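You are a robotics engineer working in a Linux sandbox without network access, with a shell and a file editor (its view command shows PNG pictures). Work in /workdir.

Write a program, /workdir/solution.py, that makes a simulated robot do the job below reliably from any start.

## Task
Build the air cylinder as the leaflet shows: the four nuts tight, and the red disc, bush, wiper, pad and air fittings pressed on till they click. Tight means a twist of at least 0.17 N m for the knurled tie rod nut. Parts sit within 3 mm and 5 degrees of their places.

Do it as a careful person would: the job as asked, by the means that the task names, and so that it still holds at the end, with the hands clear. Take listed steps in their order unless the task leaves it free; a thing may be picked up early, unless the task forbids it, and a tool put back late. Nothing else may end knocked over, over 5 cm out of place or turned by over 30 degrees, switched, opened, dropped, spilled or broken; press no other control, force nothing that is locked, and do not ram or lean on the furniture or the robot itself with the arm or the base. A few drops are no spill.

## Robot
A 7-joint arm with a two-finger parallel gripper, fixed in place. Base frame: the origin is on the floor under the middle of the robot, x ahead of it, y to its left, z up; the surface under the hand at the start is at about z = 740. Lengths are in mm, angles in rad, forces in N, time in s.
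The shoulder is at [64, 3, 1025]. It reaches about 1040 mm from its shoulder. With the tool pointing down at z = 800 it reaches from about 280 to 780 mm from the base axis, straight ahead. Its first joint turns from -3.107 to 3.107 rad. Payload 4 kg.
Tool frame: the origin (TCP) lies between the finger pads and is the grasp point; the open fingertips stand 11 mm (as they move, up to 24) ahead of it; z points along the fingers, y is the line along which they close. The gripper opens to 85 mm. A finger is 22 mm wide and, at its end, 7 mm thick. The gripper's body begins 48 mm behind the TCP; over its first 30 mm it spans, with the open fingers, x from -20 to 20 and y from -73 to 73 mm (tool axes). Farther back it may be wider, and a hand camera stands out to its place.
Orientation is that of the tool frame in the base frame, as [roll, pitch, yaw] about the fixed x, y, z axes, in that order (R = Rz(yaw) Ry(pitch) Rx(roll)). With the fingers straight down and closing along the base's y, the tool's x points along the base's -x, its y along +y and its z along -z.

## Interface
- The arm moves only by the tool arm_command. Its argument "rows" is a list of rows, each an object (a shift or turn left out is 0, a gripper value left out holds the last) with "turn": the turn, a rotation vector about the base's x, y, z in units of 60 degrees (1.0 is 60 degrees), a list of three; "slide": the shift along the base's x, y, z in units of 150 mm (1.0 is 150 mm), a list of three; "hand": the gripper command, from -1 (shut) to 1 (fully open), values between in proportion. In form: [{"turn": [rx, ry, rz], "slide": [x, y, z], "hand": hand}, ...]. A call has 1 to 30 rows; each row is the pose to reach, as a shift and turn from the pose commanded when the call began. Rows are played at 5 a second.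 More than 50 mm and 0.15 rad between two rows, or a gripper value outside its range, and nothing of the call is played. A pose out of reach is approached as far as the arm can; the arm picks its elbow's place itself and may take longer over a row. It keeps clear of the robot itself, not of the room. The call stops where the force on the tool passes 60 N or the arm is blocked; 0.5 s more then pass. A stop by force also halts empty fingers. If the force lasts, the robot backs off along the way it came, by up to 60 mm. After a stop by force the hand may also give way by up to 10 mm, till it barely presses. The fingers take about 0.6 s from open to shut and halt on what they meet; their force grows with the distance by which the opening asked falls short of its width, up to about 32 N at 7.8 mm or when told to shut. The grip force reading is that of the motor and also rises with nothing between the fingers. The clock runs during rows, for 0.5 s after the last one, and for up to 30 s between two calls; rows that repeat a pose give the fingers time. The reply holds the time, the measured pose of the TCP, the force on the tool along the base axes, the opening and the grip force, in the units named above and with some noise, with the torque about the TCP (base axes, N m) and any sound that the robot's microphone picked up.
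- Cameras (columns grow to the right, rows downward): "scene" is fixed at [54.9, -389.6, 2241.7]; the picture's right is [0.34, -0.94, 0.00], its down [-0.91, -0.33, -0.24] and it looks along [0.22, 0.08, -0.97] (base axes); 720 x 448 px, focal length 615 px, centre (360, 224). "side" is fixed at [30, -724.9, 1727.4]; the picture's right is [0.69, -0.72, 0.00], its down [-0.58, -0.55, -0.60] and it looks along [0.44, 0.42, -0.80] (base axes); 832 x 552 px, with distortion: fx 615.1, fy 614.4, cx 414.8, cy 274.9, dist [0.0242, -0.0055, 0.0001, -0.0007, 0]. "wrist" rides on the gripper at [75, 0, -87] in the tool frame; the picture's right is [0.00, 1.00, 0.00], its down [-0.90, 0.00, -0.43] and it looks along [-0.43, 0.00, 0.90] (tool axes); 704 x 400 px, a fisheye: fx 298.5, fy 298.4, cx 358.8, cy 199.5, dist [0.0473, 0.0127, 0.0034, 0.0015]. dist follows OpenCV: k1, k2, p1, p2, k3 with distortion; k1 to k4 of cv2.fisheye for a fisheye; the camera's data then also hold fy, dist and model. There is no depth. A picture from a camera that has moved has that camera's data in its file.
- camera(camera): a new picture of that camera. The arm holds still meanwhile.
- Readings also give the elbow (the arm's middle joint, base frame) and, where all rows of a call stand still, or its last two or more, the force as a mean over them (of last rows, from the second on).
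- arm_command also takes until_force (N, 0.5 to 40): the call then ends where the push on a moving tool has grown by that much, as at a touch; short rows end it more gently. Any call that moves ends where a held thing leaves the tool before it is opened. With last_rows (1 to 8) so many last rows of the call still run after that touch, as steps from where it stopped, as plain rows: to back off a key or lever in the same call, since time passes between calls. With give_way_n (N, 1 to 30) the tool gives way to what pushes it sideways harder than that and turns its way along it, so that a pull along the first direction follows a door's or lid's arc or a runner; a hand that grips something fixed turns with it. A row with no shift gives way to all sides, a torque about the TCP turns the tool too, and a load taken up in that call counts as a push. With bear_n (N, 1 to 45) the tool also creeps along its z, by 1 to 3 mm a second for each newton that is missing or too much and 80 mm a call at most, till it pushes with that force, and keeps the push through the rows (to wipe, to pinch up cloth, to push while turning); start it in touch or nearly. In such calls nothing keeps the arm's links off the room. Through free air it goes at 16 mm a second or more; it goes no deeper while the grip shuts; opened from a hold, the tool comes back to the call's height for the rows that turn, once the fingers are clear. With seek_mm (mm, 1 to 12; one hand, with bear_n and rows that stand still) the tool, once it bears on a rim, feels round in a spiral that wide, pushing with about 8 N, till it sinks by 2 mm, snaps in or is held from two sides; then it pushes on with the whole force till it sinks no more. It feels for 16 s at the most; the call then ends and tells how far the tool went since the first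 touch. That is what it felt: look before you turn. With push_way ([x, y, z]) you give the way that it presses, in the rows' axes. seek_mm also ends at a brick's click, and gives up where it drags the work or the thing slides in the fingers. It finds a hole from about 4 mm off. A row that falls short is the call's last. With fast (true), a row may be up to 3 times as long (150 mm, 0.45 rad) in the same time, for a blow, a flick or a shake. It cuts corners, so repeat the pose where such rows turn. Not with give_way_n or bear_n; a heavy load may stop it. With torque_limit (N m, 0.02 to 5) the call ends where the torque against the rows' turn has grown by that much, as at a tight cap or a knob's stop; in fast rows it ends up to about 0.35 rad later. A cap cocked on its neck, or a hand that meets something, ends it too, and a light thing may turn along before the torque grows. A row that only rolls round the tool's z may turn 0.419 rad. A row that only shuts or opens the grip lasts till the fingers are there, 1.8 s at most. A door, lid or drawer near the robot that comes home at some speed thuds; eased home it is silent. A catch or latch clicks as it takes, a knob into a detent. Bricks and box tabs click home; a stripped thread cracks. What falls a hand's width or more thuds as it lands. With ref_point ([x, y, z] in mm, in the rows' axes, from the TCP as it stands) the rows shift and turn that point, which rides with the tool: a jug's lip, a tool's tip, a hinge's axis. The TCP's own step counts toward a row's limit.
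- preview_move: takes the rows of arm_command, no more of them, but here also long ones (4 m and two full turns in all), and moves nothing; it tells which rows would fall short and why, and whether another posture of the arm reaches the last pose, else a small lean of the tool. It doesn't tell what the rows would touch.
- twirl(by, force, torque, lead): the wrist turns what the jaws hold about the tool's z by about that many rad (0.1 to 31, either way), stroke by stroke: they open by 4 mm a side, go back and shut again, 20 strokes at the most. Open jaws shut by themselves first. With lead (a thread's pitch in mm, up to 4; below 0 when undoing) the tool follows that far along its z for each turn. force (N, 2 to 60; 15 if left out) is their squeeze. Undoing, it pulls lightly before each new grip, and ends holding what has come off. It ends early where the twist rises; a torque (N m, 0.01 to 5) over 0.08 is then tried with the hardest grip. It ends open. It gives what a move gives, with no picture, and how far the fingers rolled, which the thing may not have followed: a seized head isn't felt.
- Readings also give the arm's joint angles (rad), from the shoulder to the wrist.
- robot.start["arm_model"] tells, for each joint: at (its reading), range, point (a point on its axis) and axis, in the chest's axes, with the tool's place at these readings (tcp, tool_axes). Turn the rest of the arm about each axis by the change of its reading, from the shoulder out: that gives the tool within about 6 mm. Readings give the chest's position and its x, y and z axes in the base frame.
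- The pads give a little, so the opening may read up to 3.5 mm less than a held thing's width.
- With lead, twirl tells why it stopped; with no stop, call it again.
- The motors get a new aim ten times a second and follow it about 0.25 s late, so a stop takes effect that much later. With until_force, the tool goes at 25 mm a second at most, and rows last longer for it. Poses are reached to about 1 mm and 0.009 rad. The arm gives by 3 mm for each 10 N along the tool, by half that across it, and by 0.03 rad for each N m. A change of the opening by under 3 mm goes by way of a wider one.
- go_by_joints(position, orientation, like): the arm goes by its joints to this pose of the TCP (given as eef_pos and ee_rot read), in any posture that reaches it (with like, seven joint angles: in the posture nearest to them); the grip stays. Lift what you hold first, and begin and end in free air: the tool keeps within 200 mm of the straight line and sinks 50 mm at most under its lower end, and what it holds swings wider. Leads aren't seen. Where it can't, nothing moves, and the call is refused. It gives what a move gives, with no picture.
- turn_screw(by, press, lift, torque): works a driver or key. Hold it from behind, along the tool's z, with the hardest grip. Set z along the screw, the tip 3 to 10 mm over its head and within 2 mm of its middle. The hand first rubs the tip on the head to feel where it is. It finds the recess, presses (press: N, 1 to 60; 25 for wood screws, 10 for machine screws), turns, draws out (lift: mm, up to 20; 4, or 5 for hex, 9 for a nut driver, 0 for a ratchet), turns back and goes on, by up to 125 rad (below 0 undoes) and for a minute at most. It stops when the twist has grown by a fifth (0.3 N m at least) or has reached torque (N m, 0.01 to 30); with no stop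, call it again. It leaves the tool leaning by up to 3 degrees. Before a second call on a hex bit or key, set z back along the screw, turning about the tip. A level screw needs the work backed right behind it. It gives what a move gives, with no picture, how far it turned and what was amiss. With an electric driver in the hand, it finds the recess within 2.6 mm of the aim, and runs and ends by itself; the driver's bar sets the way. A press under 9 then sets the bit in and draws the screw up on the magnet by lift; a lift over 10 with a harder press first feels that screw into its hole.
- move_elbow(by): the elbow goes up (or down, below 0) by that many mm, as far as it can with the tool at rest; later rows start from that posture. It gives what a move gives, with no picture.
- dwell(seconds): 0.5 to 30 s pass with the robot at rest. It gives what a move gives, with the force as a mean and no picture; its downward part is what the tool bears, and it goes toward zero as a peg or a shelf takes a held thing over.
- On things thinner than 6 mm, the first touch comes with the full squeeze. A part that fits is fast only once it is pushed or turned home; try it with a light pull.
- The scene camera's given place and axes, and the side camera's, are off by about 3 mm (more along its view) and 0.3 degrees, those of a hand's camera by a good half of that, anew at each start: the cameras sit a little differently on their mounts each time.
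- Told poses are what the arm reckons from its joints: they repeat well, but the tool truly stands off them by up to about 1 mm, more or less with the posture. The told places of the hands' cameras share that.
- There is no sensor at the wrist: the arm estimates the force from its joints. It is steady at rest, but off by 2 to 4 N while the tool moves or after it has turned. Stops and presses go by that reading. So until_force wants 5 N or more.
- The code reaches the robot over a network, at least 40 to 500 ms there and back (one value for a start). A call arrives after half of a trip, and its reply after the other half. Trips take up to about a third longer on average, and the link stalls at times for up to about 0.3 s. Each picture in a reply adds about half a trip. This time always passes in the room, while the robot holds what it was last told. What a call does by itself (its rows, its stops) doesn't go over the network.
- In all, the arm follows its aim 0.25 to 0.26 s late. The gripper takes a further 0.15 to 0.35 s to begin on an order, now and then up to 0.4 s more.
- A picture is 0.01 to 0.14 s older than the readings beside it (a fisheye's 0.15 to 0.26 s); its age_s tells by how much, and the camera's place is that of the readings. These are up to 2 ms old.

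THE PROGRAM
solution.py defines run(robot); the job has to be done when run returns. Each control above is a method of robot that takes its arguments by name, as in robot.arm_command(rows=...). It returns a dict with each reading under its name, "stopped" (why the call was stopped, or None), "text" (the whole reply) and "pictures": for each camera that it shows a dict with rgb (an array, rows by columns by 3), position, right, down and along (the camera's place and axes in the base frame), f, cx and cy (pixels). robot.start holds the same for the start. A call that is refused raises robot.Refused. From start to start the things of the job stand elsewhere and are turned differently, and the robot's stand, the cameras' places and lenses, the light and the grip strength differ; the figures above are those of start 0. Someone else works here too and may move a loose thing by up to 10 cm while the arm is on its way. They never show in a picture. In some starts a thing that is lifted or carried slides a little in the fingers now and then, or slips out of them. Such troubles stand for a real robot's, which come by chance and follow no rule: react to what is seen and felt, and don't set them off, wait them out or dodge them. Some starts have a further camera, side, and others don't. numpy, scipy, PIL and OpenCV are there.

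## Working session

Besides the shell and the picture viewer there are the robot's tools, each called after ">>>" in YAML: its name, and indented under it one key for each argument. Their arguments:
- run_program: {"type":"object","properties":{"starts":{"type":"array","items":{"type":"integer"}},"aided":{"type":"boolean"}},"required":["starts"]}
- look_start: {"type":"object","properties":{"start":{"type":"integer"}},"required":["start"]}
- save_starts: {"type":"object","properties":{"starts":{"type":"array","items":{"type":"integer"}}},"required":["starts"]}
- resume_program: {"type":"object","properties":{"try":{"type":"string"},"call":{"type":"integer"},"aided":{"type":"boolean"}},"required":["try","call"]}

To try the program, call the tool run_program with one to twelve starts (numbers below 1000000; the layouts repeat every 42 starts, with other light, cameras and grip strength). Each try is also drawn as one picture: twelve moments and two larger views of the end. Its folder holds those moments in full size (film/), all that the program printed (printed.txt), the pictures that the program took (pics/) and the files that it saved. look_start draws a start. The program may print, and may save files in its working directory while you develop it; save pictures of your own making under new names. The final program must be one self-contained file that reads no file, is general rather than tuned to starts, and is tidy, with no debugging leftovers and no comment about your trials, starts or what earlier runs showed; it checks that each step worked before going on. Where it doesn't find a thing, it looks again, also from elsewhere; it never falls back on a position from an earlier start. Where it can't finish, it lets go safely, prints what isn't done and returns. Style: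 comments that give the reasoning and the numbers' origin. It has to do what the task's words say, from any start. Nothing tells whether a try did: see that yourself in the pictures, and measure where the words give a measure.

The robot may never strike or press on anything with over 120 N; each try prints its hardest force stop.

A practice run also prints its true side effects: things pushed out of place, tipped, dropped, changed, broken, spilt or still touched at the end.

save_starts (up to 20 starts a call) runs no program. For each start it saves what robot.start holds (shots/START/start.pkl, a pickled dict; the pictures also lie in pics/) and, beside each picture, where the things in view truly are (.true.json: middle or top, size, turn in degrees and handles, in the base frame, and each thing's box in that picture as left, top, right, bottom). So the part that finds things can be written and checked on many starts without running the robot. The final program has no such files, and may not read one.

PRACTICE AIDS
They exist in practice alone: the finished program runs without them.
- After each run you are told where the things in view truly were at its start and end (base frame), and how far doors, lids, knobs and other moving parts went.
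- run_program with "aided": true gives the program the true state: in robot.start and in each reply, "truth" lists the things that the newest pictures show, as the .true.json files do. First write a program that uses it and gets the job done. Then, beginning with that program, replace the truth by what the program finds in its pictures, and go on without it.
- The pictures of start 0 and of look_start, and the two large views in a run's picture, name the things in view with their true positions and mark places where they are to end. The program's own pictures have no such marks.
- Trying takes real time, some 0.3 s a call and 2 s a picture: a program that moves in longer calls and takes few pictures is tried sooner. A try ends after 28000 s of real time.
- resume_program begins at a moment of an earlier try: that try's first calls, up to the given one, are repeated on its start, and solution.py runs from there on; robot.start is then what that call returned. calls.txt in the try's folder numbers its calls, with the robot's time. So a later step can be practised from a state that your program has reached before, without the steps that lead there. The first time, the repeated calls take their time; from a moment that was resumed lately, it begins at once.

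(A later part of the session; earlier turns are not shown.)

>>> run_program:
  starts: [22,14,11,23]
  aided: true

```text
start 22: the program ran to its end; ended at 1804 s after 532 calls; force stops 0; side effects: none; picture: runs/024_start22/film.png
truly, at the start (base frame, mm): barrel seal middle [594.0, 104.0, 746.0], turned -91.0 degrees; piston rod middle [371.0, -54.0, 808.0], turned 90.0 degrees; piston seal middle [665.0, 145.0, 744.0], turned -87.0 degrees; sensor ring middle [570.0, 305.0, 751.0], turned -90.0 degrees; cushion ring middle [397.0, 163.0, 743.0], turned -103.0 degrees; cylinder barrel middle [552.0, -211.0, 772.0], turned -19.0 degrees; cylinder head middle [622.0, -397.0, 758.0], turned 171.0 degrees; retaining disc middle [470.0, 130.0, 752.0], turned -93.0 degrees; knurled tie rod nut middle [675.0, -3.0, 751.0], turned 165.0 degrees; knurled tie rod nut middle [315.0, -329.0, 751.0], turned -80.0 degrees; knurled tie rod nut middle [347.0, 122.0, 751.0], turned 80.0 degrees; knurled tie rod nut middle [415.0, -150.0, 751.0], turned 90.0 degrees; rod bush middle [667.0, -104.0, 752.0], turned 139.0 degrees; rod wiper ring middle [403.0, 281.0, 744.0], turned -113.0 degrees; pressure pad middle [335.0, 190.0, 752.0], turned 178.0 degrees; air fitting middle [317.0, -239.0, 755.0], turned -15.0 degrees
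truly, at the end (base frame, mm): barrel seal middle [510.0, -50.0, 774.0], turned -154.0 degrees; piston rod middle [510.0, -50.0, 835.0], turned 138.0 degrees; piston seal middle [510.0, -50.0, 792.0], turned -43.0 degrees; sensor ring middle [510.0, -50.0, 799.0], turned -44.0 degrees; cushion ring middle [510.0, -50.0, 813.0], turned -104.0 degrees; cylinder barrel middle [509.0, -50.0, 808.0], turned -19.0 degrees; cylinder head middle [509.0, -64.0, 852.0], turned -90.0 degrees; retaining disc middle [510.0, -50.0, 806.0], turned -92.0 degrees; knurled tie rod nut middle [480.0, -80.0, 869.0], turned -127.0 degrees; knurled tie rod nut middle [480.0, -20.0, 869.0], turned -76.0 degrees; knurled tie rod nut middle [540.0, -80.0, 869.0], turned 78.0 degrees; knurled tie rod nut middle [540.0, -20.0, 869.0], turned 46.0 degrees; rod bush middle [510.0, -50.0, 866.0], turned 147.0 degrees; rod wiper ring middle [510.0, -50.0, 882.0], turned -108.0 degrees; pressure pad middle [510.0, -50.0, 903.0], turned 177.0 degrees; air fitting middle [509.0, -107.0, 864.0], turned -14.0 degrees

start 14: the program ran to its end; ended at 382 s after 247 calls; force stops 0; side effects: none; picture: runs/024_start14/film.png
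truly, at the start (base frame, mm): barrel seal middle [379.0, 599.0, 748.0], turned -40.0 degrees; piston rod middle [310.0, 345.0, 808.0], turned 139.0 degrees; piston seal middle [342.0, 683.0, 744.0], turned -47.0 degrees; sensor ring middle [293.0, 738.0, 743.0], turned -58.0 degrees; cushion ring middle [246.0, 524.0, 743.0], turned -50.0 degrees; cylinder barrel middle [620.0, 403.0, 772.0], turned 118.0 degrees; cylinder head middle [693.0, 292.0, 758.0], turned -37.0 degrees; retaining disc middle [313.0, 496.0, 752.0], turned -46.0 degrees; knurled tie rod nut middle [221.0, 479.0, 751.0], turned -47.0 degrees; knurled tie rod nut middle [455.0, 155.0, 751.0], turned -22.0 degrees; knurled tie rod nut middle [385.0, 284.0, 751.0], turned 3.0 degrees; knurled tie rod nut middle [815.0, 357.0, 751.0], turned 74.0 degrees; rod bush middle [717.0, 73.0, 752.0], turned 25.0 degrees; rod wiper ring middle [226.0, 640.0, 744.0], turned -77.0 degrees; pressure pad middle [152.0, 507.0, 752.0], turned -166.0 degrees; air fitting middle [530.0, 321.0, 755.0], turned 119.0 degrees
truly, at the end (base frame, mm): barrel seal middle [467.0, 396.0, 774.0], turned -35.0 degrees; piston rod middle [467.0, 396.0, 835.0], turned 60.0 degrees; piston seal middle [467.0, 396.0, 792.0], turned -86.0 degrees; sensor ring middle [409.0, 433.0, 767.0], turned -167.0 degrees; cushion ring middle [246.0, 524.0, 743.0], turned -50.0 degrees; cylinder barrel middle [620.0, 403.0, 772.0], turned 118.0 degrees; cylinder head middle [693.0, 292.0, 758.0], turned -37.0 degrees; retaining disc middle [313.0, 496.0, 752.0], turned -46.0 degrees; knurled tie rod nut middle [221.0, 479.0, 751.0], turned -47.0 degrees; knurled tie rod nut middle [455.0, 155.0, 751.0], turned -22.0 degrees; knurled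 tie rod nut middle [385.0, 284.0, 751.0], turned 3.0 degrees; knurled tie rod nut middle [815.0, 357.0, 751.0], turned 74.0 degrees; rod bush middle [717.0, 73.0, 752.0], turned 25.0 degrees; rod wiper ring middle [226.0, 640.0, 744.0], turned -77.0 degrees; pressure pad middle [152.0, 507.0, 752.0], turned -166.0 degrees; air fitting middle [530.0, 321.0, 755.0], turned 119.0 degrees
Stopped: the sensor ring is nowhere to be seen. Not done: fit the sensor ring, fit the retaining disc, fit the cushion ring, fit the cylinder barrel, fit the cylinder head, fit the tie rod nut, fit the tie rod nut, fit the tie rod nut, fit the tie rod nut, fit the rod bush, fit the rod wiper ring, fit the pressure pad, fit the air fitting, fit the air fitting, tighten a tie rod nut, tighten a tie rod nut, tighten a tie rod nut, tighten a tie rod nut.

start 11: the program ran to its end; ended at 1552 s after 563 calls; force stops 0; side effects: none; picture: runs/024_start11/film.png
truly, at the start (base frame, mm): barrel seal middle [474.0, -321.0, 747.0], turned -105.0 degrees; piston rod middle [190.0, -333.0, 756.0], turned -2.0 degrees; piston seal middle [563.0, -272.0, 750.0], turned -138.0 degrees; sensor ring middle [670.0, -249.0, 743.0], turned -157.0 degrees; cushion ring middle [440.0, -162.0, 743.0], turned -147.0 degrees; cylinder barrel middle [16.0, -499.0, 772.0], turned 110.0 degrees; cylinder head middle [164.0, -704.0, 758.0], turned -48.0 degrees; retaining disc middle [428.0, -241.0, 752.0], turned -139.0 degrees; knurled tie rod nut middle [223.0, -292.0, 751.0], turned 39.0 degrees; knurled tie rod nut middle [175.0, -264.0, 751.0], turned 94.0 degrees; knurled tie rod nut middle [206.0, -579.0, 751.0], turned -22.0 degrees; knurled tie rod nut middle [56.0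, -718.0, 751.0], turned 7.0 degrees; rod bush middle [443.0, -415.0, 752.0], turned -124.0 degrees; rod wiper ring middle [523.0, -199.0, 744.0], turned -114.0 degrees; pressure pad middle [474.0, -76.0, 752.0], turned 17.0 degrees; air fitting middle [275.0, -454.0, 765.0], turned 137.0 degrees
truly, at the end (base frame, mm): barrel seal middle [325.0, -396.0, 774.0], turned -102.0 degrees; piston rod middle [325.0, -396.0, 835.0], turned -78.0 degrees; piston seal middle [326.0, -396.0, 792.0], turned -144.0 degrees; sensor ring middle [326.0, -396.0, 799.0], turned -153.0 degrees; cushion ring middle [325.0, -396.0, 813.0], turned -141.0 degrees; cylinder barrel middle [325.0, -395.0, 808.0], turned 110.0 degrees; cylinder head middle [315.0, -406.0, 852.0], turned -135.0 degrees; retaining disc middle [325.0, -396.0, 806.0], turned -146.0 degrees; knurled tie rod nut middle [325.0, -354.0, 869.0], turned 11.0 degrees; knurled tie rod nut middle [368.0, -396.0, 869.0], turned 49.0 degrees; knurled tie rod nut middle [283.0, -396.0, 869.0], turned -8.0 degrees; knurled tie rod nut middle [325.0, -438.0, 869.0], turned 0.0 degrees; rod bush middle [325.0, -396.0, 866.0], turned -91.0 degrees; rod wiper ring middle [325.0, -396.0, 882.0], turned 149.0 degrees; pressure pad middle [325.0, -396.0, 903.0], turned 15.0 degrees; air fitting middle [284.0, -437.0, 864.0], turned -84.0 degrees

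start 23: the program ran to its end; ended at 1259 s after 532 calls; force stops 0; side effects: none; picture: runs/024_start23/film.png
truly, at the start (base frame, mm): barrel seal middle [630.0, 41.0, 742.0], turned -103.0 degrees; piston rod middle [402.0, -276.0, 808.0], turned 46.0 degrees; piston seal middle [587.0, 155.0, 751.0], turned -87.0 degrees; sensor ring middle [663.0, 186.0, 743.0], turned -79.0 degrees; cushion ring middle [467.0, 167.0, 751.0], turned -59.0 degrees; cylinder barrel middle [384.0, -1.0, 772.0], turned -32.0 degrees; cylinder head middle [546.0, -447.0, 758.0], turned 88.0 degrees; retaining disc middle [474.0, 82.0, 752.0], turned -86.0 degrees; knurled tie rod nut middle [531.0, -228.0, 751.0], turned 156.0 degrees; knurled tie rod nut middle [318.0, -188.0, 751.0], turned 149.0 degrees; knurled tie rod nut middle [630.0, -202.0, 751.0], turned 75.0 degrees; knurled tie rod nut middle [599.0, -300.0, 751.0], turned 30.0 degrees; rod bush middle [378.0, -410.0, 752.0], turned 165.0 degrees; rod wiper ring middle [414.0, 251.0, 744.0], turned -101.0 degrees; pressure pad middle [356.0, 112.0, 752.0], turned -161.0 degrees; air fitting middle [628.0, -65.0, 747.0], turned 171.0 degrees
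truly, at the end (base frame, mm): barrel seal middle [510.0, -99.0, 774.0], turned -134.0 degrees; piston rod middle [510.0, -100.0, 835.0], turned 75.0 degrees; piston seal middle [510.0, -100.0, 792.0], turned -59.0 degrees; sensor ring middle [510.0, -100.0, 799.0], turned -42.0 degrees; cushion ring middle [510.0, -100.0, 813.0], turned -58.0 degrees; cylinder barrel middle [510.0, -100.0, 808.0], turned -34.0 degrees; cylinder head middle [510.0, -114.0, 852.0], turned -90.0 degrees; retaining disc middle [510.0, -100.0, 806.0], turned -81.0 degrees; knurled tie rod nut middle [592.0, -14.0, 752.0], turned -168.0 degrees; knurled tie rod nut middle [540.0, -130.0, 871.0], turned -104.0 degrees; knurled tie rod nut middle [480.0, -130.0, 870.0], turned -135.0 degrees; knurled tie rod nut middle [480.0, -70.0, 870.0], turned -128.0 degrees; rod bush middle [378.0, -410.0, 752.0], turned 165.0 degrees; rod wiper ring middle [414.0, 251.0, 744.0], turned -101.0 degrees; pressure pad middle [356.0, 112.0, 752.0], turned -161.0 degrees; air fitting middle [670.0, -70.0, 747.0], turned 178.0 degrees
Stopped: a nut does not get tight. Not done: fit the rod bush, fit the rod wiper ring, fit the pressure pad, fit the air fitting, fit the air fitting, tighten a tie rod nut, tighten a tie rod nut, tighten a tie rod nut, tighten a tie rod nut.
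```

```bash
cd /workdir/dev; for s in 22 14 11 23; do echo "== $s"; ./lg 024_start$s | grep -E "SETBACK|heard: [^s]" | cut -c1-150 | uniq -c | head -14; done; ./lg 024_start14 | sed -n '/JOB 3/,$p' | uniq | grep -v "find [^s]" | head -32
```

```text
== 22
      2 SETBACK fit the cushion ring the cushion ring has turned in the fingers
      1 SETBACK tighten a tie rod nut a nut does not get tight
      1  #529 1 until=6 [510.3, 10.4, 805.1] y1.57 l0.02 0.39 o 13.6 21.8 el -13 t 1798.9 ['heard: pop']
== 14
      1 SETBACK fit the sensor ring the arm did not get through (stopped in row 12: the held thing left the tool)
== 11
      1 SETBACK fit the cushion ring the cushion ring has turned in the fingers
      1 SETBACK tighten a tie rod nut a nut does not get tight
      1 SETBACK fit the rod wiper ring the arm did not get through (stopped in row 1: the held thing left the tool)
      1  #494 2 [323.8, -395.7, 901.3] y0.78 l-0.00 -0.09 o 38.4 0.1 el -42 t 1432.2 ['heard: pop']
      1 SETBACK fit the air fitting the air fitting has turned in the fingers
== 23
      2 SETBACK fit the barrel seal the barrel seal does not go in
      1  #252 2 [545.2, -68.8, 910.8] y-3.00 l0.00 0.01 o 31.5 0.0 el 201 t 561.4 ['heard: thud']
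      4 SETBACK fit the tie rod nut the tie rod nut has turned in the fingers
      8 SETBACK tighten a tie rod nut a nut does not get tight
JOB 3 fit the sensor ring after call 142 real 291
 TRUTH [293.0, 738.0, 743.0] fix [118.5 364.7] foot 0.0 tilt 0 yaw -58.0
 recheck sensor ring 1 [292.54 738.68 742.9 ] moved [-0.27 -0.18 -0. ] tilt 0.0 s 0.98 False
 TRUTH [293.0, 738.0, 743.0] fix [118.5 364.7] foot 0.0 tilt 0 yaw -58.0
 recheck sensor ring 2 [292.32 738.71 742.91] moved [-0.21 0.02 0.01] tilt 0.0 s 0.93 False
 #147 4 until=6 [294.5, 740.4, 764.0] y0.78 l-0.00 -0.26 o 58.1 0.0 el 22 t 251.5 
HELD sensor ring [-8.6 -0. 23.15] pitch -0.262
 TRUTH [86.0, 580.0, 765.0] fix [-139.6 399.3] foot 22.0 tilt 0 yaw -59.0
 hold sensor ring [-8.6 -0. 23.15] | [-8.6 0.51 22.96] -0.264 s=0.84 | [-8.6 0.48 22.88] -0.272 s=0.84
 #152 6 until=6 [87.5, 582.1, 764.4] y0.79 l-0.00 -0.26 o 44.6 35.7 el 64 t 259.8 stopped in row 6: FORCE 
 TRUTH [85.0, 580.0, 743.0] fix [-140.3 400. ] foot 0.0 tilt 0 yaw -59.0
 recheck sensor ring 1 [ 84.79 580.4 742.9 ] moved [-1.42 0.35 -0.1 ] tilt 0.0 s 0.93 False
 TRUTH [85.0, 580.0, 743.0] fix [-140.3 400. ] foot 0.0 tilt 0 yaw -59.0
 recheck sensor ring 2 [ 84.81 580.43 742.9 ] moved [ 0.02 0.03 -0. ] tilt 0.0 s 0.90 False
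 #159 4 until=6 [84.8, 580.1, 762.6] y0.78 l-0.00 0.00 o 58.4 0.2 el 28 t 268.5 
HELD sensor ring [ 0.36 -0. 22.7 ] pitch 0.002
 #162 16 [397.9, 461.1, 924.3] y0.78 l-0.00 -0.00 o 32.3 0.1 el 23 t 274.7 stopped in row 12: the held thing left the tool 
SETBACK fit the sensor ring the arm did not get through (stopped in row 12: the held thing left the tool)
 TRUTH [409.0, 433.0, 767.0] fix [-15.1 67. ] foot 9.0 tilt 139 yaw -167.0
 find sensor ring 0.60/0.38@411,432,20
 TRUTH [409.0, 433.0, 767.0] fix [-15.1 67. ] foot 9.0 tilt 139 yaw -167.0
 find sensor ring 0.56/0.35@413,431,10
 TRUTH [409.0, 433.0, 767.0] fix [-15.1 67. ] foot 9.0 tilt 139 yaw -167.0
 find sensor ring 
 TRUTH [409.0, 433.0, 767.0] fix [-15.1 67. ] foot 9.0 tilt 139 yaw -167.0
 find sensor ring 0.51/0.33@411,430,17
```

```bash
cd /workdir/dev; A=1 ./lg 024_start23 | sed -n '/JOB 8/,/JOB 9/p' | sed -e 's/ F \[[^]]*\]//' | head -24; ./lg 024_start23 | grep "seen tie"; for s in 22 11; do ./lg 024_start$s | grep JOB | awk '{printf "%s ",$NF}'; echo; done
```

```text
JOB 8 fit the tie rod nut after call 237 real 638
 #238 16 [529.7, -227.8, 869.7] y-0.26 l-0.00 0.01 o 36.5 0.1 el -5 t 538.4 
 TRUTH [531.0, -228.0, 751.0] fix [ 20.4 -128.6] foot 0.0 tilt 0 yaw 156.0
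 recheck tie rod nut 1 [ 530.6 -227.95 751.38] moved [ 0.48 0.24 -0. ] tilt 0.0 s 0.91 False
 #240 4 [530.4, -228.6, 800.1] y-0.26 l-0.00 0.00 o 36.5 0.0 el -4 t 540.8 
 TRUTH [531.0, -228.0, 751.0] fix [ 20.4 -128.6] foot 0.0 tilt 0 yaw 156.0
 recheck tie rod nut 2 [ 530.79 -228.19 751.38] moved [ 0.19 -0.25 -0. ] tilt 0.0 s 0.90 False
 #242 5 until=6 [530.5, -228.4, 778.1] y-0.26 l-0.00 0.00 o 36.5 0.0 el -5 t 543.4 
 #243 2 [530.7, -228.5, 778.5] y-0.26 l-0.00 0.00 o 23.5 31.1 el -5 t 545.1 
HELD tie rod nut [ 0.08 -0. 38.42] pitch 0.002
 #244 3 [530.4, -228.4, 808.6] y-0.26 l-0.00 0.00 o 23.5 30.3 el -4 t 546.6 
 #245 10 [540.1, -69.1, 918.6] y-0.00 l0.00 0.00 o 23.5 31.3 el -16 t 549.6 
 TRUTH [540.0, -70.0, 892.0] fix [29.9 29.4] foot 140.0 tilt 0 yaw 171.0
 hold tie rod nut [ 0.08 -0. 38.42] | [ 0. 0.15 38.47] 0.002 s=0.87 | [-2.31 0.17 42.55] 0.051 s=0.94
 #247 2 [544.7, -69.1, 919.5] y0.00 l-0.00 0.05 o 23.5 30.7 el -15 t 551.6 
 #248 1 until=6 [544.4, -69.3, 916.2] y0.00 l-0.00 0.05 o 23.5 30.8 el -15 t 552.6 
 #249 3 until=6 [546.0, -69.1, 908.3] y0.00 l-0.00 0.04 o 23.2 30.6 el -15 t 554.5 stopped in row 3: FORCE 
 foot 125.8 [0.02 1.76]
 #250 2 [545.0, -68.9, 908.7] y0.00 l0.00 0.05 o 23.2 31.5 el -15 t 555.7 
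 #251 9 fast=True [545.1, -69.2, 910.7] y-3.00 l0.00 0.01 o 23.2 31.4 el 202 t 559.3 
 #252 2 [545.2, -68.8, 910.8] y-3.00 l0.00 0.01 o 31.5 0.0 el 201 t 561.4 ['heard: thud']
 #253 15 fast=True [545.1, -69.8, 908.6] y2.71 l-0.00 0.01 o 31.5 0.1 el -210 t 567.0 
 #254 2 [545.1, -69.3, 908.7] y2.71 l-0.00 0.01 o 13.5 0.1 el -209 t 568.7 
 #255 15 fast=True [545.0, -68.9, 906.8] y-2.99 l0.01 0.01 o 13.5 0.0 el 219 t 574.4 
 seen tie rod nut 1 [ 0.09 -0.05 7.56] tilt 0.3 s 0.02
 seen tie rod nut 2 [0. 0.04 1.66] tilt 0.1 s 0.01
 seen tie rod nut 1 [-0.15 0.09 -0.45] tilt 0.5 s 0.68
 seen tie rod nut 1 [0.05 0.06 0.87] tilt 0.4 s 0.83
 seen tie rod nut 1 [-0.41 0.23 -0.09] tilt 0.6 s 0.58
113 152 181 214 280 350 459 494 531 683 832 988 1124 1635 1771 1868 2056 2112 2198 2238 2291 
110 179 250 291 323 384 447 478 512 650 785 949 1084 1215 1512 1692 1746 1795 1854 1880 1965 
```

```bash
cd /workdir; ls dev dev/src; wc -l dev/src/*.py
```

```text
dev:
base0.py
base1.py
det.py
devlog.py
e1.py
e10.py
e2.py
e3.py
e4.py
e5.py
e6.py
e7.py
e8.py
e9.py
exp.py
kin0.py
lg
meas.py
mk
mont.py
off.py
plan.py
src
src_old1
x1.py

dev/src:
10_geom.py
20_view.py
30_arm.py
45_shapes.py
50_chart.py
55_fixture.py
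60_bench.py
70_handler.py
80_builder.py
  147 dev/src/10_geom.py
  127 dev/src/20_view.py
  160 dev/src/30_arm.py
  273 dev/src/45_shapes.py
  113 dev/src/50_chart.py
   54 dev/src/55_fixture.py
  199 dev/src/60_bench.py
  306 dev/src/70_handler.py
  329 dev/src/80_builder.py
 1708 total
```

```bash
cd /workdir/dev; cat src/10_geom.py src/20_view.py src/30_arm.py
```

```text
import cv2
import numpy as np
from scipy import ndimage
from scipy.optimize import least_squares
from scipy.spatial.transform import Rotation

# ---------------------------------------------------------------------------------------------
# Geometry and the hand camera
# ---------------------------------------------------------------------------------------------

UP = np.array([0.0, 0.0, 1.0])
BENCH = 740.0  # height of the work surface, from the robot's description


def vec(*values):
    return np.array(values, float)


def norm(v):
    return np.linalg.norm(v, axis=-1)


def unit(v):
    v = np.asarray(v, float)
    return v / (norm(v)[..., None] + 1e-12)


def wrap(angle):
    return (angle + np.pi) % (2 * np.pi) - np.pi


def level(angle):
    """The horizontal unit vector(s) with this heading."""
    return np.stack([np.cos(angle), np.sin(angle), np.zeros_like(angle, float)], -1)


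def heading(v):
    return np.arctan2(v[1], v[0])


def at_height(p, z):
    return vec(p[0], p[1], z)


def rot(rotvec):
    return cv2.Rodrigues(np.asarray(rotvec, float))[0]


def rotvec_of(matrix):
    return Rotation.from_matrix(matrix).as_rotvec()


def angle_between(a, b):
    return np.arctan2(norm(np.cross(a, b)), np.sum(a * b, -1))


def swing(a, b):
    """The shortest turn from direction a to direction b, as a rotation vector."""
    return unit(np.cross(a, b)) * angle_between(a, b)


def hand_axes(yaw, lean=(0, 0, 0)):
    """Tool axes with the fingers down and the camera toward x, then leant, then turned by yaw."""
    return rot(UP * yaw) @ rot(lean) @ np.diag([1.0, -1.0, -1.0])


def yaw_and_lean(axes):
    lean = swing(-UP, axes[:, 2])
    yaw = heading((rot(-lean) @ axes)[:, 0])
    return yaw, rot(-UP * yaw) @ lean


def sample(image, uv):
    """Bilinear values of an image at pixel positions of any shape."""
    flat = uv.reshape(-1, 2).astype(np.float32)
    count = len(flat)
    grid = np.resize(flat, (count // 1024 + 1, 1024, 2))  # remap wants sides under 32767
    values = cv2.remap(image, grid, None, cv2.INTER_LINEAR, borderMode=cv2.BORDER_REPLICATE)
    return values.reshape((-1,) + image.shape[2:])[:count].reshape(uv.shape[:-1] + image.shape[2:])


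class Pose:
    def __init__(self, pos, axes=np.eye(3)):
        self.pos, self.axes = np.asarray(pos, float), axes

    def out(self, points):
        """From this frame to the outer one."""
        return np.asarray(points, float) @ self.axes.T + self.pos

    def into(self, points):
        return (points - self.pos) @ self.axes

    def __mul__(self, inner):
        return Pose(self.out(inner.pos), self.axes @ inner.axes)

    def inverse(self):
        return Pose(-self.pos @ self.axes, self.axes.T)

    def shifted(self, by):
        return Pose(self.pos + by, self.axes)

    def backed(self, distance):
        return self.shifted(-self.axis * distance)

    def turned(self, turn, about):
        return Pose(about, rot(turn)) * self.shifted(-about)

    def turn_to(self, other):
        return rotvec_of(other.axes @ self.axes.T)

    def toward(self, other, share):
        return Pose(self.pos + (other.pos - self.pos) * share,
                    rot(self.turn_to(other) * share) @ self.axes)

    @property
    def axis(self):
        return self.axes[:, 2]


def standing(pos, axis=UP):
    return Pose(pos, rot(swing(UP, axis)) if axis[2] > -0.999 else np.diag([1.0, -1.0, -1.0]))


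class Solid:
    """A box, or a cylinder where only one half width is given, from low to top along its z."""

    def __init__(self, pose, halves, low, top):
        self.pose = pose * Pose(UP * (low + top) / 2)
        self.half = vec(*halves, (top - low) / 2)
        self.size = norm(self.half)

    def gap(self, points):
        """Distance of points from its surface; below 0 inside."""
        p = abs(self.pose.into(points))
        if len(self.half) == 2:
            p = np.stack([np.hypot(p[..., 0], p[..., 1]), p[..., 2]], -1)
        p -= self.half
        return norm(np.maximum(p, 0)) + np.minimum(p.max(-1), 0)


def gap_to(solids, points):
    """Distance of each point from the nearest solid, up to 99 mm."""
    low, high = points.reshape(-1, 3).min(0), points.reshape(-1, 3).max(0)
    near = [s for s in solids if norm(s.pose.pos - s.pose.pos.clip(low, high)) < s.size + 99]
    return np.min([solid.gap(points) for solid in near] + [np.full(points.shape[:-1], 99.0)], 0)


def tip_ahead(opening):
    """How far the fingertips stand ahead of the TCP. They swing on 57.5 mm links, which gives
    the described 11 mm when open and 24 mm when shut."""
    return np.sqrt(57.5 ** 2 - (opening / 2 - 5.5) ** 2) - 33.2


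def finger_prisms(opening):
    """The gripper's pieces as (half width in x, outline in y and z), measured in the hand
    camera's pictures: pad, its backing, inner link, middle joint, outer link; then the palm."""
    y, z = opening / 2, tip_ahead(opening)
    one_side = [
        (11.0, [(y, z), (y + 7, z), (y + 7, z - 38), (y, z - 38)]),
        (8.0, [(y + 7, z - 9), (y + 13, z - 11), (y + 13, z - 38), (y + 7, z - 38)]),
        (14.0, [(y, z - 38), (y + 13, z - 37), (22, -72), (8, -66)]),
        (8.0, [(y + 10, z - 42), (y + 28, z - 45), (y + 28, z - 62), (y + 4, z - 62)]),
        (14.0, [(y + 20, z - 44), (y + 32, z - 45), (71, -78), (56, -78)])]
    prisms = [(w, np.array(o) * [side, 1]) for w, o in one_side for side in (1, -1)]
    return prisms + [(20.0, vec((-25, -52), (25, -52), (40, -78), (-40, -78)))]


def hand_cloud(opening):
    """Points all over the gripper, the wrist behind it and the camera, in the tool's frame."""
    points = [(x, *yz) for half, outline in finger_prisms(opening) for x in (-half, 0, half)
              for a, b in zip(outline, np.roll(outline, 1, 0))
              for yz in np.linspace(a, b, int(norm(b - a) / 7) + 1, endpoint=False)]
    points += [42 * level(a * np.pi / 6) - UP * z for a in range(12) for z in range(80, 360, 25)]
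    points += [(x, y, z) for x in range(40, 101, 15) for y in range(-30, 31, 15)
               for z in (-72, -100, -130)]
    return vec(*points)


def ramp(x, zero, one):
    return np.clip((x - zero) / (one - zero), 0, 1)


# Where the description puts the hand camera in the tool's frame (axes: right, down, along).
CAMERA = Pose([75, 0, -87], rot([0, -0.445, 0]) @ rot(UP * np.pi / 2))


class View:
    """A picture of the hand camera (a fisheye) with its place, and the colours in it."""

    def __init__(self, picture, tool, opening, mount):
        self.rgb = np.asarray(picture["rgb"], np.float32)
        self.focal = vec(picture["f"], picture["fy"])
        self.centre = vec(picture["cx"], picture["cy"])
        self.lens = np.r_[picture["dist"][::-1], 1.0]
        u, _, vt = np.linalg.svd(np.array([picture[k] for k in ("right", "down", "along")]).T)
        self.told, self.tool = Pose(picture["position"], u @ vt), tool
        carried = tool * CAMERA
        self.offset = np.r_[self.told.pos - carried.pos, rotvec_of(self.told.axes @ carried.axes.T)]
        self.pos, self.axes = carried.pos, carried.axes
        self._hide_gripper(opening)
        self.remount(mount)
        self._colours = {}

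    def remount(self, mount):
        """Corrects the told place: by a shift and a turn in the camera's own axes (six numbers),
        and by its mean offset from the place where the tool's reading puts it (six more)."""
        axes = rot(-mount[9:]) @ self.told.axes
        self.pos = self.told.pos - mount[6:9] + axes @ mount[:3]
        self.axes = axes @ rot(mount[3:6])

    def project(self, points):
        q = (points - self.pos) @ self.axes
        off = np.hypot(q[..., 0], q[..., 1]) + 1e-9
        angle = np.minimum(np.arctan2(off, q[..., 2]), 1.5)
        scale = angle * np.polyval(self.lens, angle * angle) / off
        return q[..., :2] * scale[..., None] * self.focal + self.centre

    def sees(self, uv):
        return sample(self.clear, uv)

    def hide(self, points):
        """Rules out the pixels behind a convex thing."""
        hull = cv2.convexHull(np.round(self.project(points)).astype(np.int32))
        cv2.fillConvexPoly(self.clear, hull, 0)

    def _hide_gripper(self, opening):
        self.clear = np.zeros(self.rgb.shape[:2], np.float32)
        cv2.circle(self.clear[2:-2], tuple(int(c) for c in self.centre), 345, 1, -1)  # bright disc
        for half, outline in finger_prisms(opening):
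            self.hide(self.tool.out([(x, y, z) for x in (half, -half) for y, z in outline]))
        no_chinks = cv2.morphologyEx(self.clear, cv2.MORPH_OPEN, np.ones((15, 15), np.uint8))
        self.clear = cv2.erode(no_chinks, np.ones((7, 7), np.uint8), borderValue=0)

    def colour(self, name):
        """How much (0 to 1) each pixel is of that colour. Light and colour cast vary, so the
        log ratios of red and blue to green, and log brightness, count from the green mat's."""
        if not self._colours:
            r, g, b = cv2.split(np.log(cv2.GaussianBlur(self.rgb, (0, 0), 0.6) + 10))
            tones = np.stack([r - g, b - g, g])
            greenish = (tones[0] < -0.11) & (tones[1] < 0) & (g > 4) & (self.clear > 0)
            mat = np.median(tones[:, greenish], 1) if greenish.sum() > 500 else vec(-.17, -.15, 5)
            self._colours["tones"] = tones - mat[:, None, None].astype(np.float32)
        if name not in self._colours:
            self._colours[name] = COLOURS[name](*self._colours["tones"]).astype(np.float32)
        return self._colours[name]


def greyness(r, b):
    return ramp(r + b, 0.08, 0.2) * ramp(abs(r - b - 0.03), 0.24, 0.14)


def yellowness(warmth):
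    """Yellow pales in bright light, so its edge is put at half of the strongest tint nearby."""
    return ramp(warmth / np.maximum(cv2.dilate(warmth, np.ones((7, 7))), 0.6), 0.35, 0.65)


# Typical (red, blue, brightness) against the mat: black (.16, .15, -.7), metal and white (.18,
# .14, .4), blue (-.2, .6), brown (.29, .03, -.5), red (1.2, .1), yellow and brass (.3, -.7),
# green (-.46, -.33). The ramps lie about half way between neighbours.
COLOURS = {
    "mat": lambda r, b, v: ramp(np.hypot(r, b), 0.16, 0.08) * ramp(v, -0.9, -0.6),
    "black": lambda r, b, v: np.maximum(greyness(r, b) * ramp(v, -0.15, -0.45),
                                        ramp(v, -0.5, -0.8) * ramp(abs(r - b), 0.24, 0.14)),
    "light": lambda r, b, v: greyness(r, b) * ramp(v, -0.35, -0.05),
    "grey": lambda r, b, v: greyness(r, b),
    "blue": lambda r, b, v: ramp(b - r, 0.18, 0.5),
    "brown": lambda r, b, v: (ramp(r - b, 0.09, 0.19) * ramp(v, -0.05, -0.3) * ramp(r, 0.6, 0.45)
                              * ramp(b, -0.2, -0.1)),
    "red": lambda r, b, v: ramp(r, 0.4, 0.75) * ramp(b, -0.35, -0.2),
    "yellow": lambda r, b, v: yellowness(r - b) * ramp(b, -0.05, -0.2) * ramp(v, -1.4, -0.9),
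    "green": lambda r, b, v: ramp(r, -0.1, -0.3) * ramp(b, -0.05, -0.18),
}


# ---------------------------------------------------------------------------------------------
# The arm
# ---------------------------------------------------------------------------------------------

class Setback(Exception):
    """A step did not go as meant; the caller may put things right and try again."""


class Defeat(Exception):
    """The job can't be finished."""


class Arm:
    """Moves by poses. `tool` is the measured pose. Rows count from the commanded one, which the
    robot doesn't tell; it is kept here as `aim`, and learnt anew after every stop."""

    def __init__(self, robot):
        self.robot = robot
        self.opening_asked = 85.0
        self.sounds = ""
        self._take(robot.start)
        self._forget_aim()
        model = robot.start["arm_model"]
        points = np.array(model["point"]) + robot.start["chest position"]
        self.shoulder = at_height(points[0], points[1][2])
        self.upper = norm(points[3] - points[1])
        self.fore = norm(points[5] - points[3])
        self.hand = norm(np.array(model["tcp"]) - model["point"][5])
        self.limits = np.array(model["range"])

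    def _take(self, reply):
        self.tool = Pose(reply["eef_pos"], Rotation.from_euler("xyz", reply["ee_rot"]).as_matrix())
        self.elbow = np.array(reply["elbow"], float)
        self.opening = reply["opening"]
        self.stopped = reply["stopped"] or ""
        self.sounds += reply.get("heard") or ""

    def _forget_aim(self):
        self.aim, self.agreed = self.tool, 0

    def _learn_aim(self):
        """Free moves end up to 0.6 mm off at random, so their running mean is the aim's error."""
        self.agreed = 1 if norm(self.tool.pos - self.aim.pos) > 1.6 else min(self.agreed + 1, 6)
        self.aim = self.aim.toward(self.tool, 1 / self.agreed)

    def call(self, control, **arguments):
        try:
            reply = getattr(self.robot, control)(**arguments)
        except self.robot.Refused as refusal:
            raise Setback(f"the robot refused a move: {refusal}")
        if control != "camera":
            self._take(reply)
        return reply

    def wrist(self, pose):
        return pose.out(-UP * self.hand)

    def posture(self, pose, margin=0.12):
        """Joint angles with the elbow straight up, or None where the pose is out of reach."""
        wrist = self.wrist(pose) - self.shoulder
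        a, b, d = self.upper, self.fore, norm(wrist)
        if not a - b < d < a + b - 80 * margin:
            return None
        bend = np.arccos((d * d - a * a - b * b) / (2 * a * b))
        lift = angle_between(wrist, UP) - np.arctan2(b * np.sin(bend), a + b * np.cos(bend))
        forearm = rot(UP * heading(wrist)) @ rot([0, lift + bend, 0])
        m = forearm.T @ pose.axes @ np.diag([-1, -1, 1])
        joints = vec(heading(wrist), lift, 0, bend, -np.arctan2(m[1, 2], m[0, 2]),
                     np.arccos(np.clip(m[2, 2], -1, 1)), -np.arctan2(m[2, 1], -m[2, 0]))
        inside = (joints > self.limits[:, 0] + margin) & (joints < self.limits[:, 1] - margin)
        return joints if inside.all() else None

    def bearing(self, pos):
        return heading(pos - self.shoulder)

    def radius(self, pos):
        return norm((pos - self.shoulder)[..., :2])

    def polar(self, bearing, radius, z):
        return at_height(self.shoulder + radius * level(bearing), z)

    def play(self, poses, opening=None, **options):
        """Sends poses as rows, 30 to a call. False if a call was stopped or fell short."""
        if opening is not None:
            self.opening_asked = float(np.clip(opening, 0, 85))
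        for first in range(0, len(poses), 30):
            batch = poses[first:first + 30]
            rows = [{"slide": ((pose.pos - self.aim.pos) / 150).tolist(),
                     "turn": (self.aim.turn_to(pose) / (np.pi / 3)).tolist(),
                     "hand": self.opening_asked / 42.5 - 1} for pose in batch]
            reply = self.call("arm_command", rows=rows, **options)
            self.aim = batch[-1]
            if self.stopped or "out of reach" in reply["text"] or "bear_n" in options:
                self._forget_aim()
                return False
        return True

    def line(self, end, step=45.0, start=None):
        """Poses along a straight line; a row may be 50 mm and 0.15 rad long at most."""
        start = start or self.aim
        count = int(max(norm(end.pos - start.pos) / step, norm(start.turn_to(end)) / 0.14)) + 1
        return [start.toward(end, (k + 1) / count) for k in range(count)]

    def coordinates(self, pose):
        """Bearing, radius, height, yaw and lean. The yaw lies within half a turn of the outward
        direction, as the last joint's range does, so no way between two crosses its end."""
        yaw, lean = yaw_and_lean(pose.axes)
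        outward = self.bearing(self.wrist(pose))
        return vec(self.bearing(pose.pos), self.radius(pose.pos), pose.pos[2],
                   wrap(yaw - outward) + outward, *lean)

    def arc(self, end):
        """Poses round the robot's axis."""
        a, b = self.coordinates(self.aim), self.coordinates(end)
        d = b - a
        length = norm(vec(d[0] * max(a[1], b[1]), d[1], d[2]))
        count = int(max(length / 42, (abs(d[3]) + norm(d[4:])) / 0.135)) + 1
        return [Pose(self.polar(*c[:3]), hand_axes(c[3], c[4:]))
                for c in np.linspace(a, b, count + 1)[1:]]

    def follow(self, poses, opening=None):
        """Plays a way through free air and rests at its end, so that a picture may follow."""
        if not self.play(poses + poses[-1:], opening):
            raise Setback(f"the arm did not get through ({self.stopped or 'out of reach'})")
        self._learn_aim()

    def move(self, pose, step=45.0, opening=None):
        self.follow(self.line(pose, step), opening)

    def settle(self, pose):
        """The arm ignores errors under 0.6 mm. So a pose is taken anew, a little higher or
        lower each time, until it is hit closely enough sideways."""
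        for attempt in range(6):
            if norm((pose.pos - self.tool.pos)[:2]) < 0.35 + 0.03 * attempt:
                break
            self.move(pose.shifted(UP * (2.0, 0.0, 1.5, -0.5)[attempt % 4]))

    def set_opening(self, opening):
        self.play([self.aim] * 2, opening)

    def touch(self, pose, force=6):
        """Moves toward a pose at 25 mm/s; True if it met something on the way. The force reading
        is off by up to 4 N in motion, so 6 N is the lightest sure touch."""
        met = not self.play(self.line(pose, 5.0), until_force=force)
        if "left the tool" in self.stopped:
            raise Setback("the part slipped out of the fingers")
        return met

    def straighten(self, pose):
        """Goes to a pose by the joints, so that the elbow ends straight up."""
        self.call("go_by_joints", position=pose.pos.tolist(), like=self.posture(pose, 0).tolist(),
                  orientation=Rotation.from_matrix(pose.axes).as_euler("xyz").tolist())
        self._forget_aim()

    def twirl(self, **arguments):
        self.call("twirl", **arguments)
        self._forget_aim()
        self.opening_asked = self.opening
```

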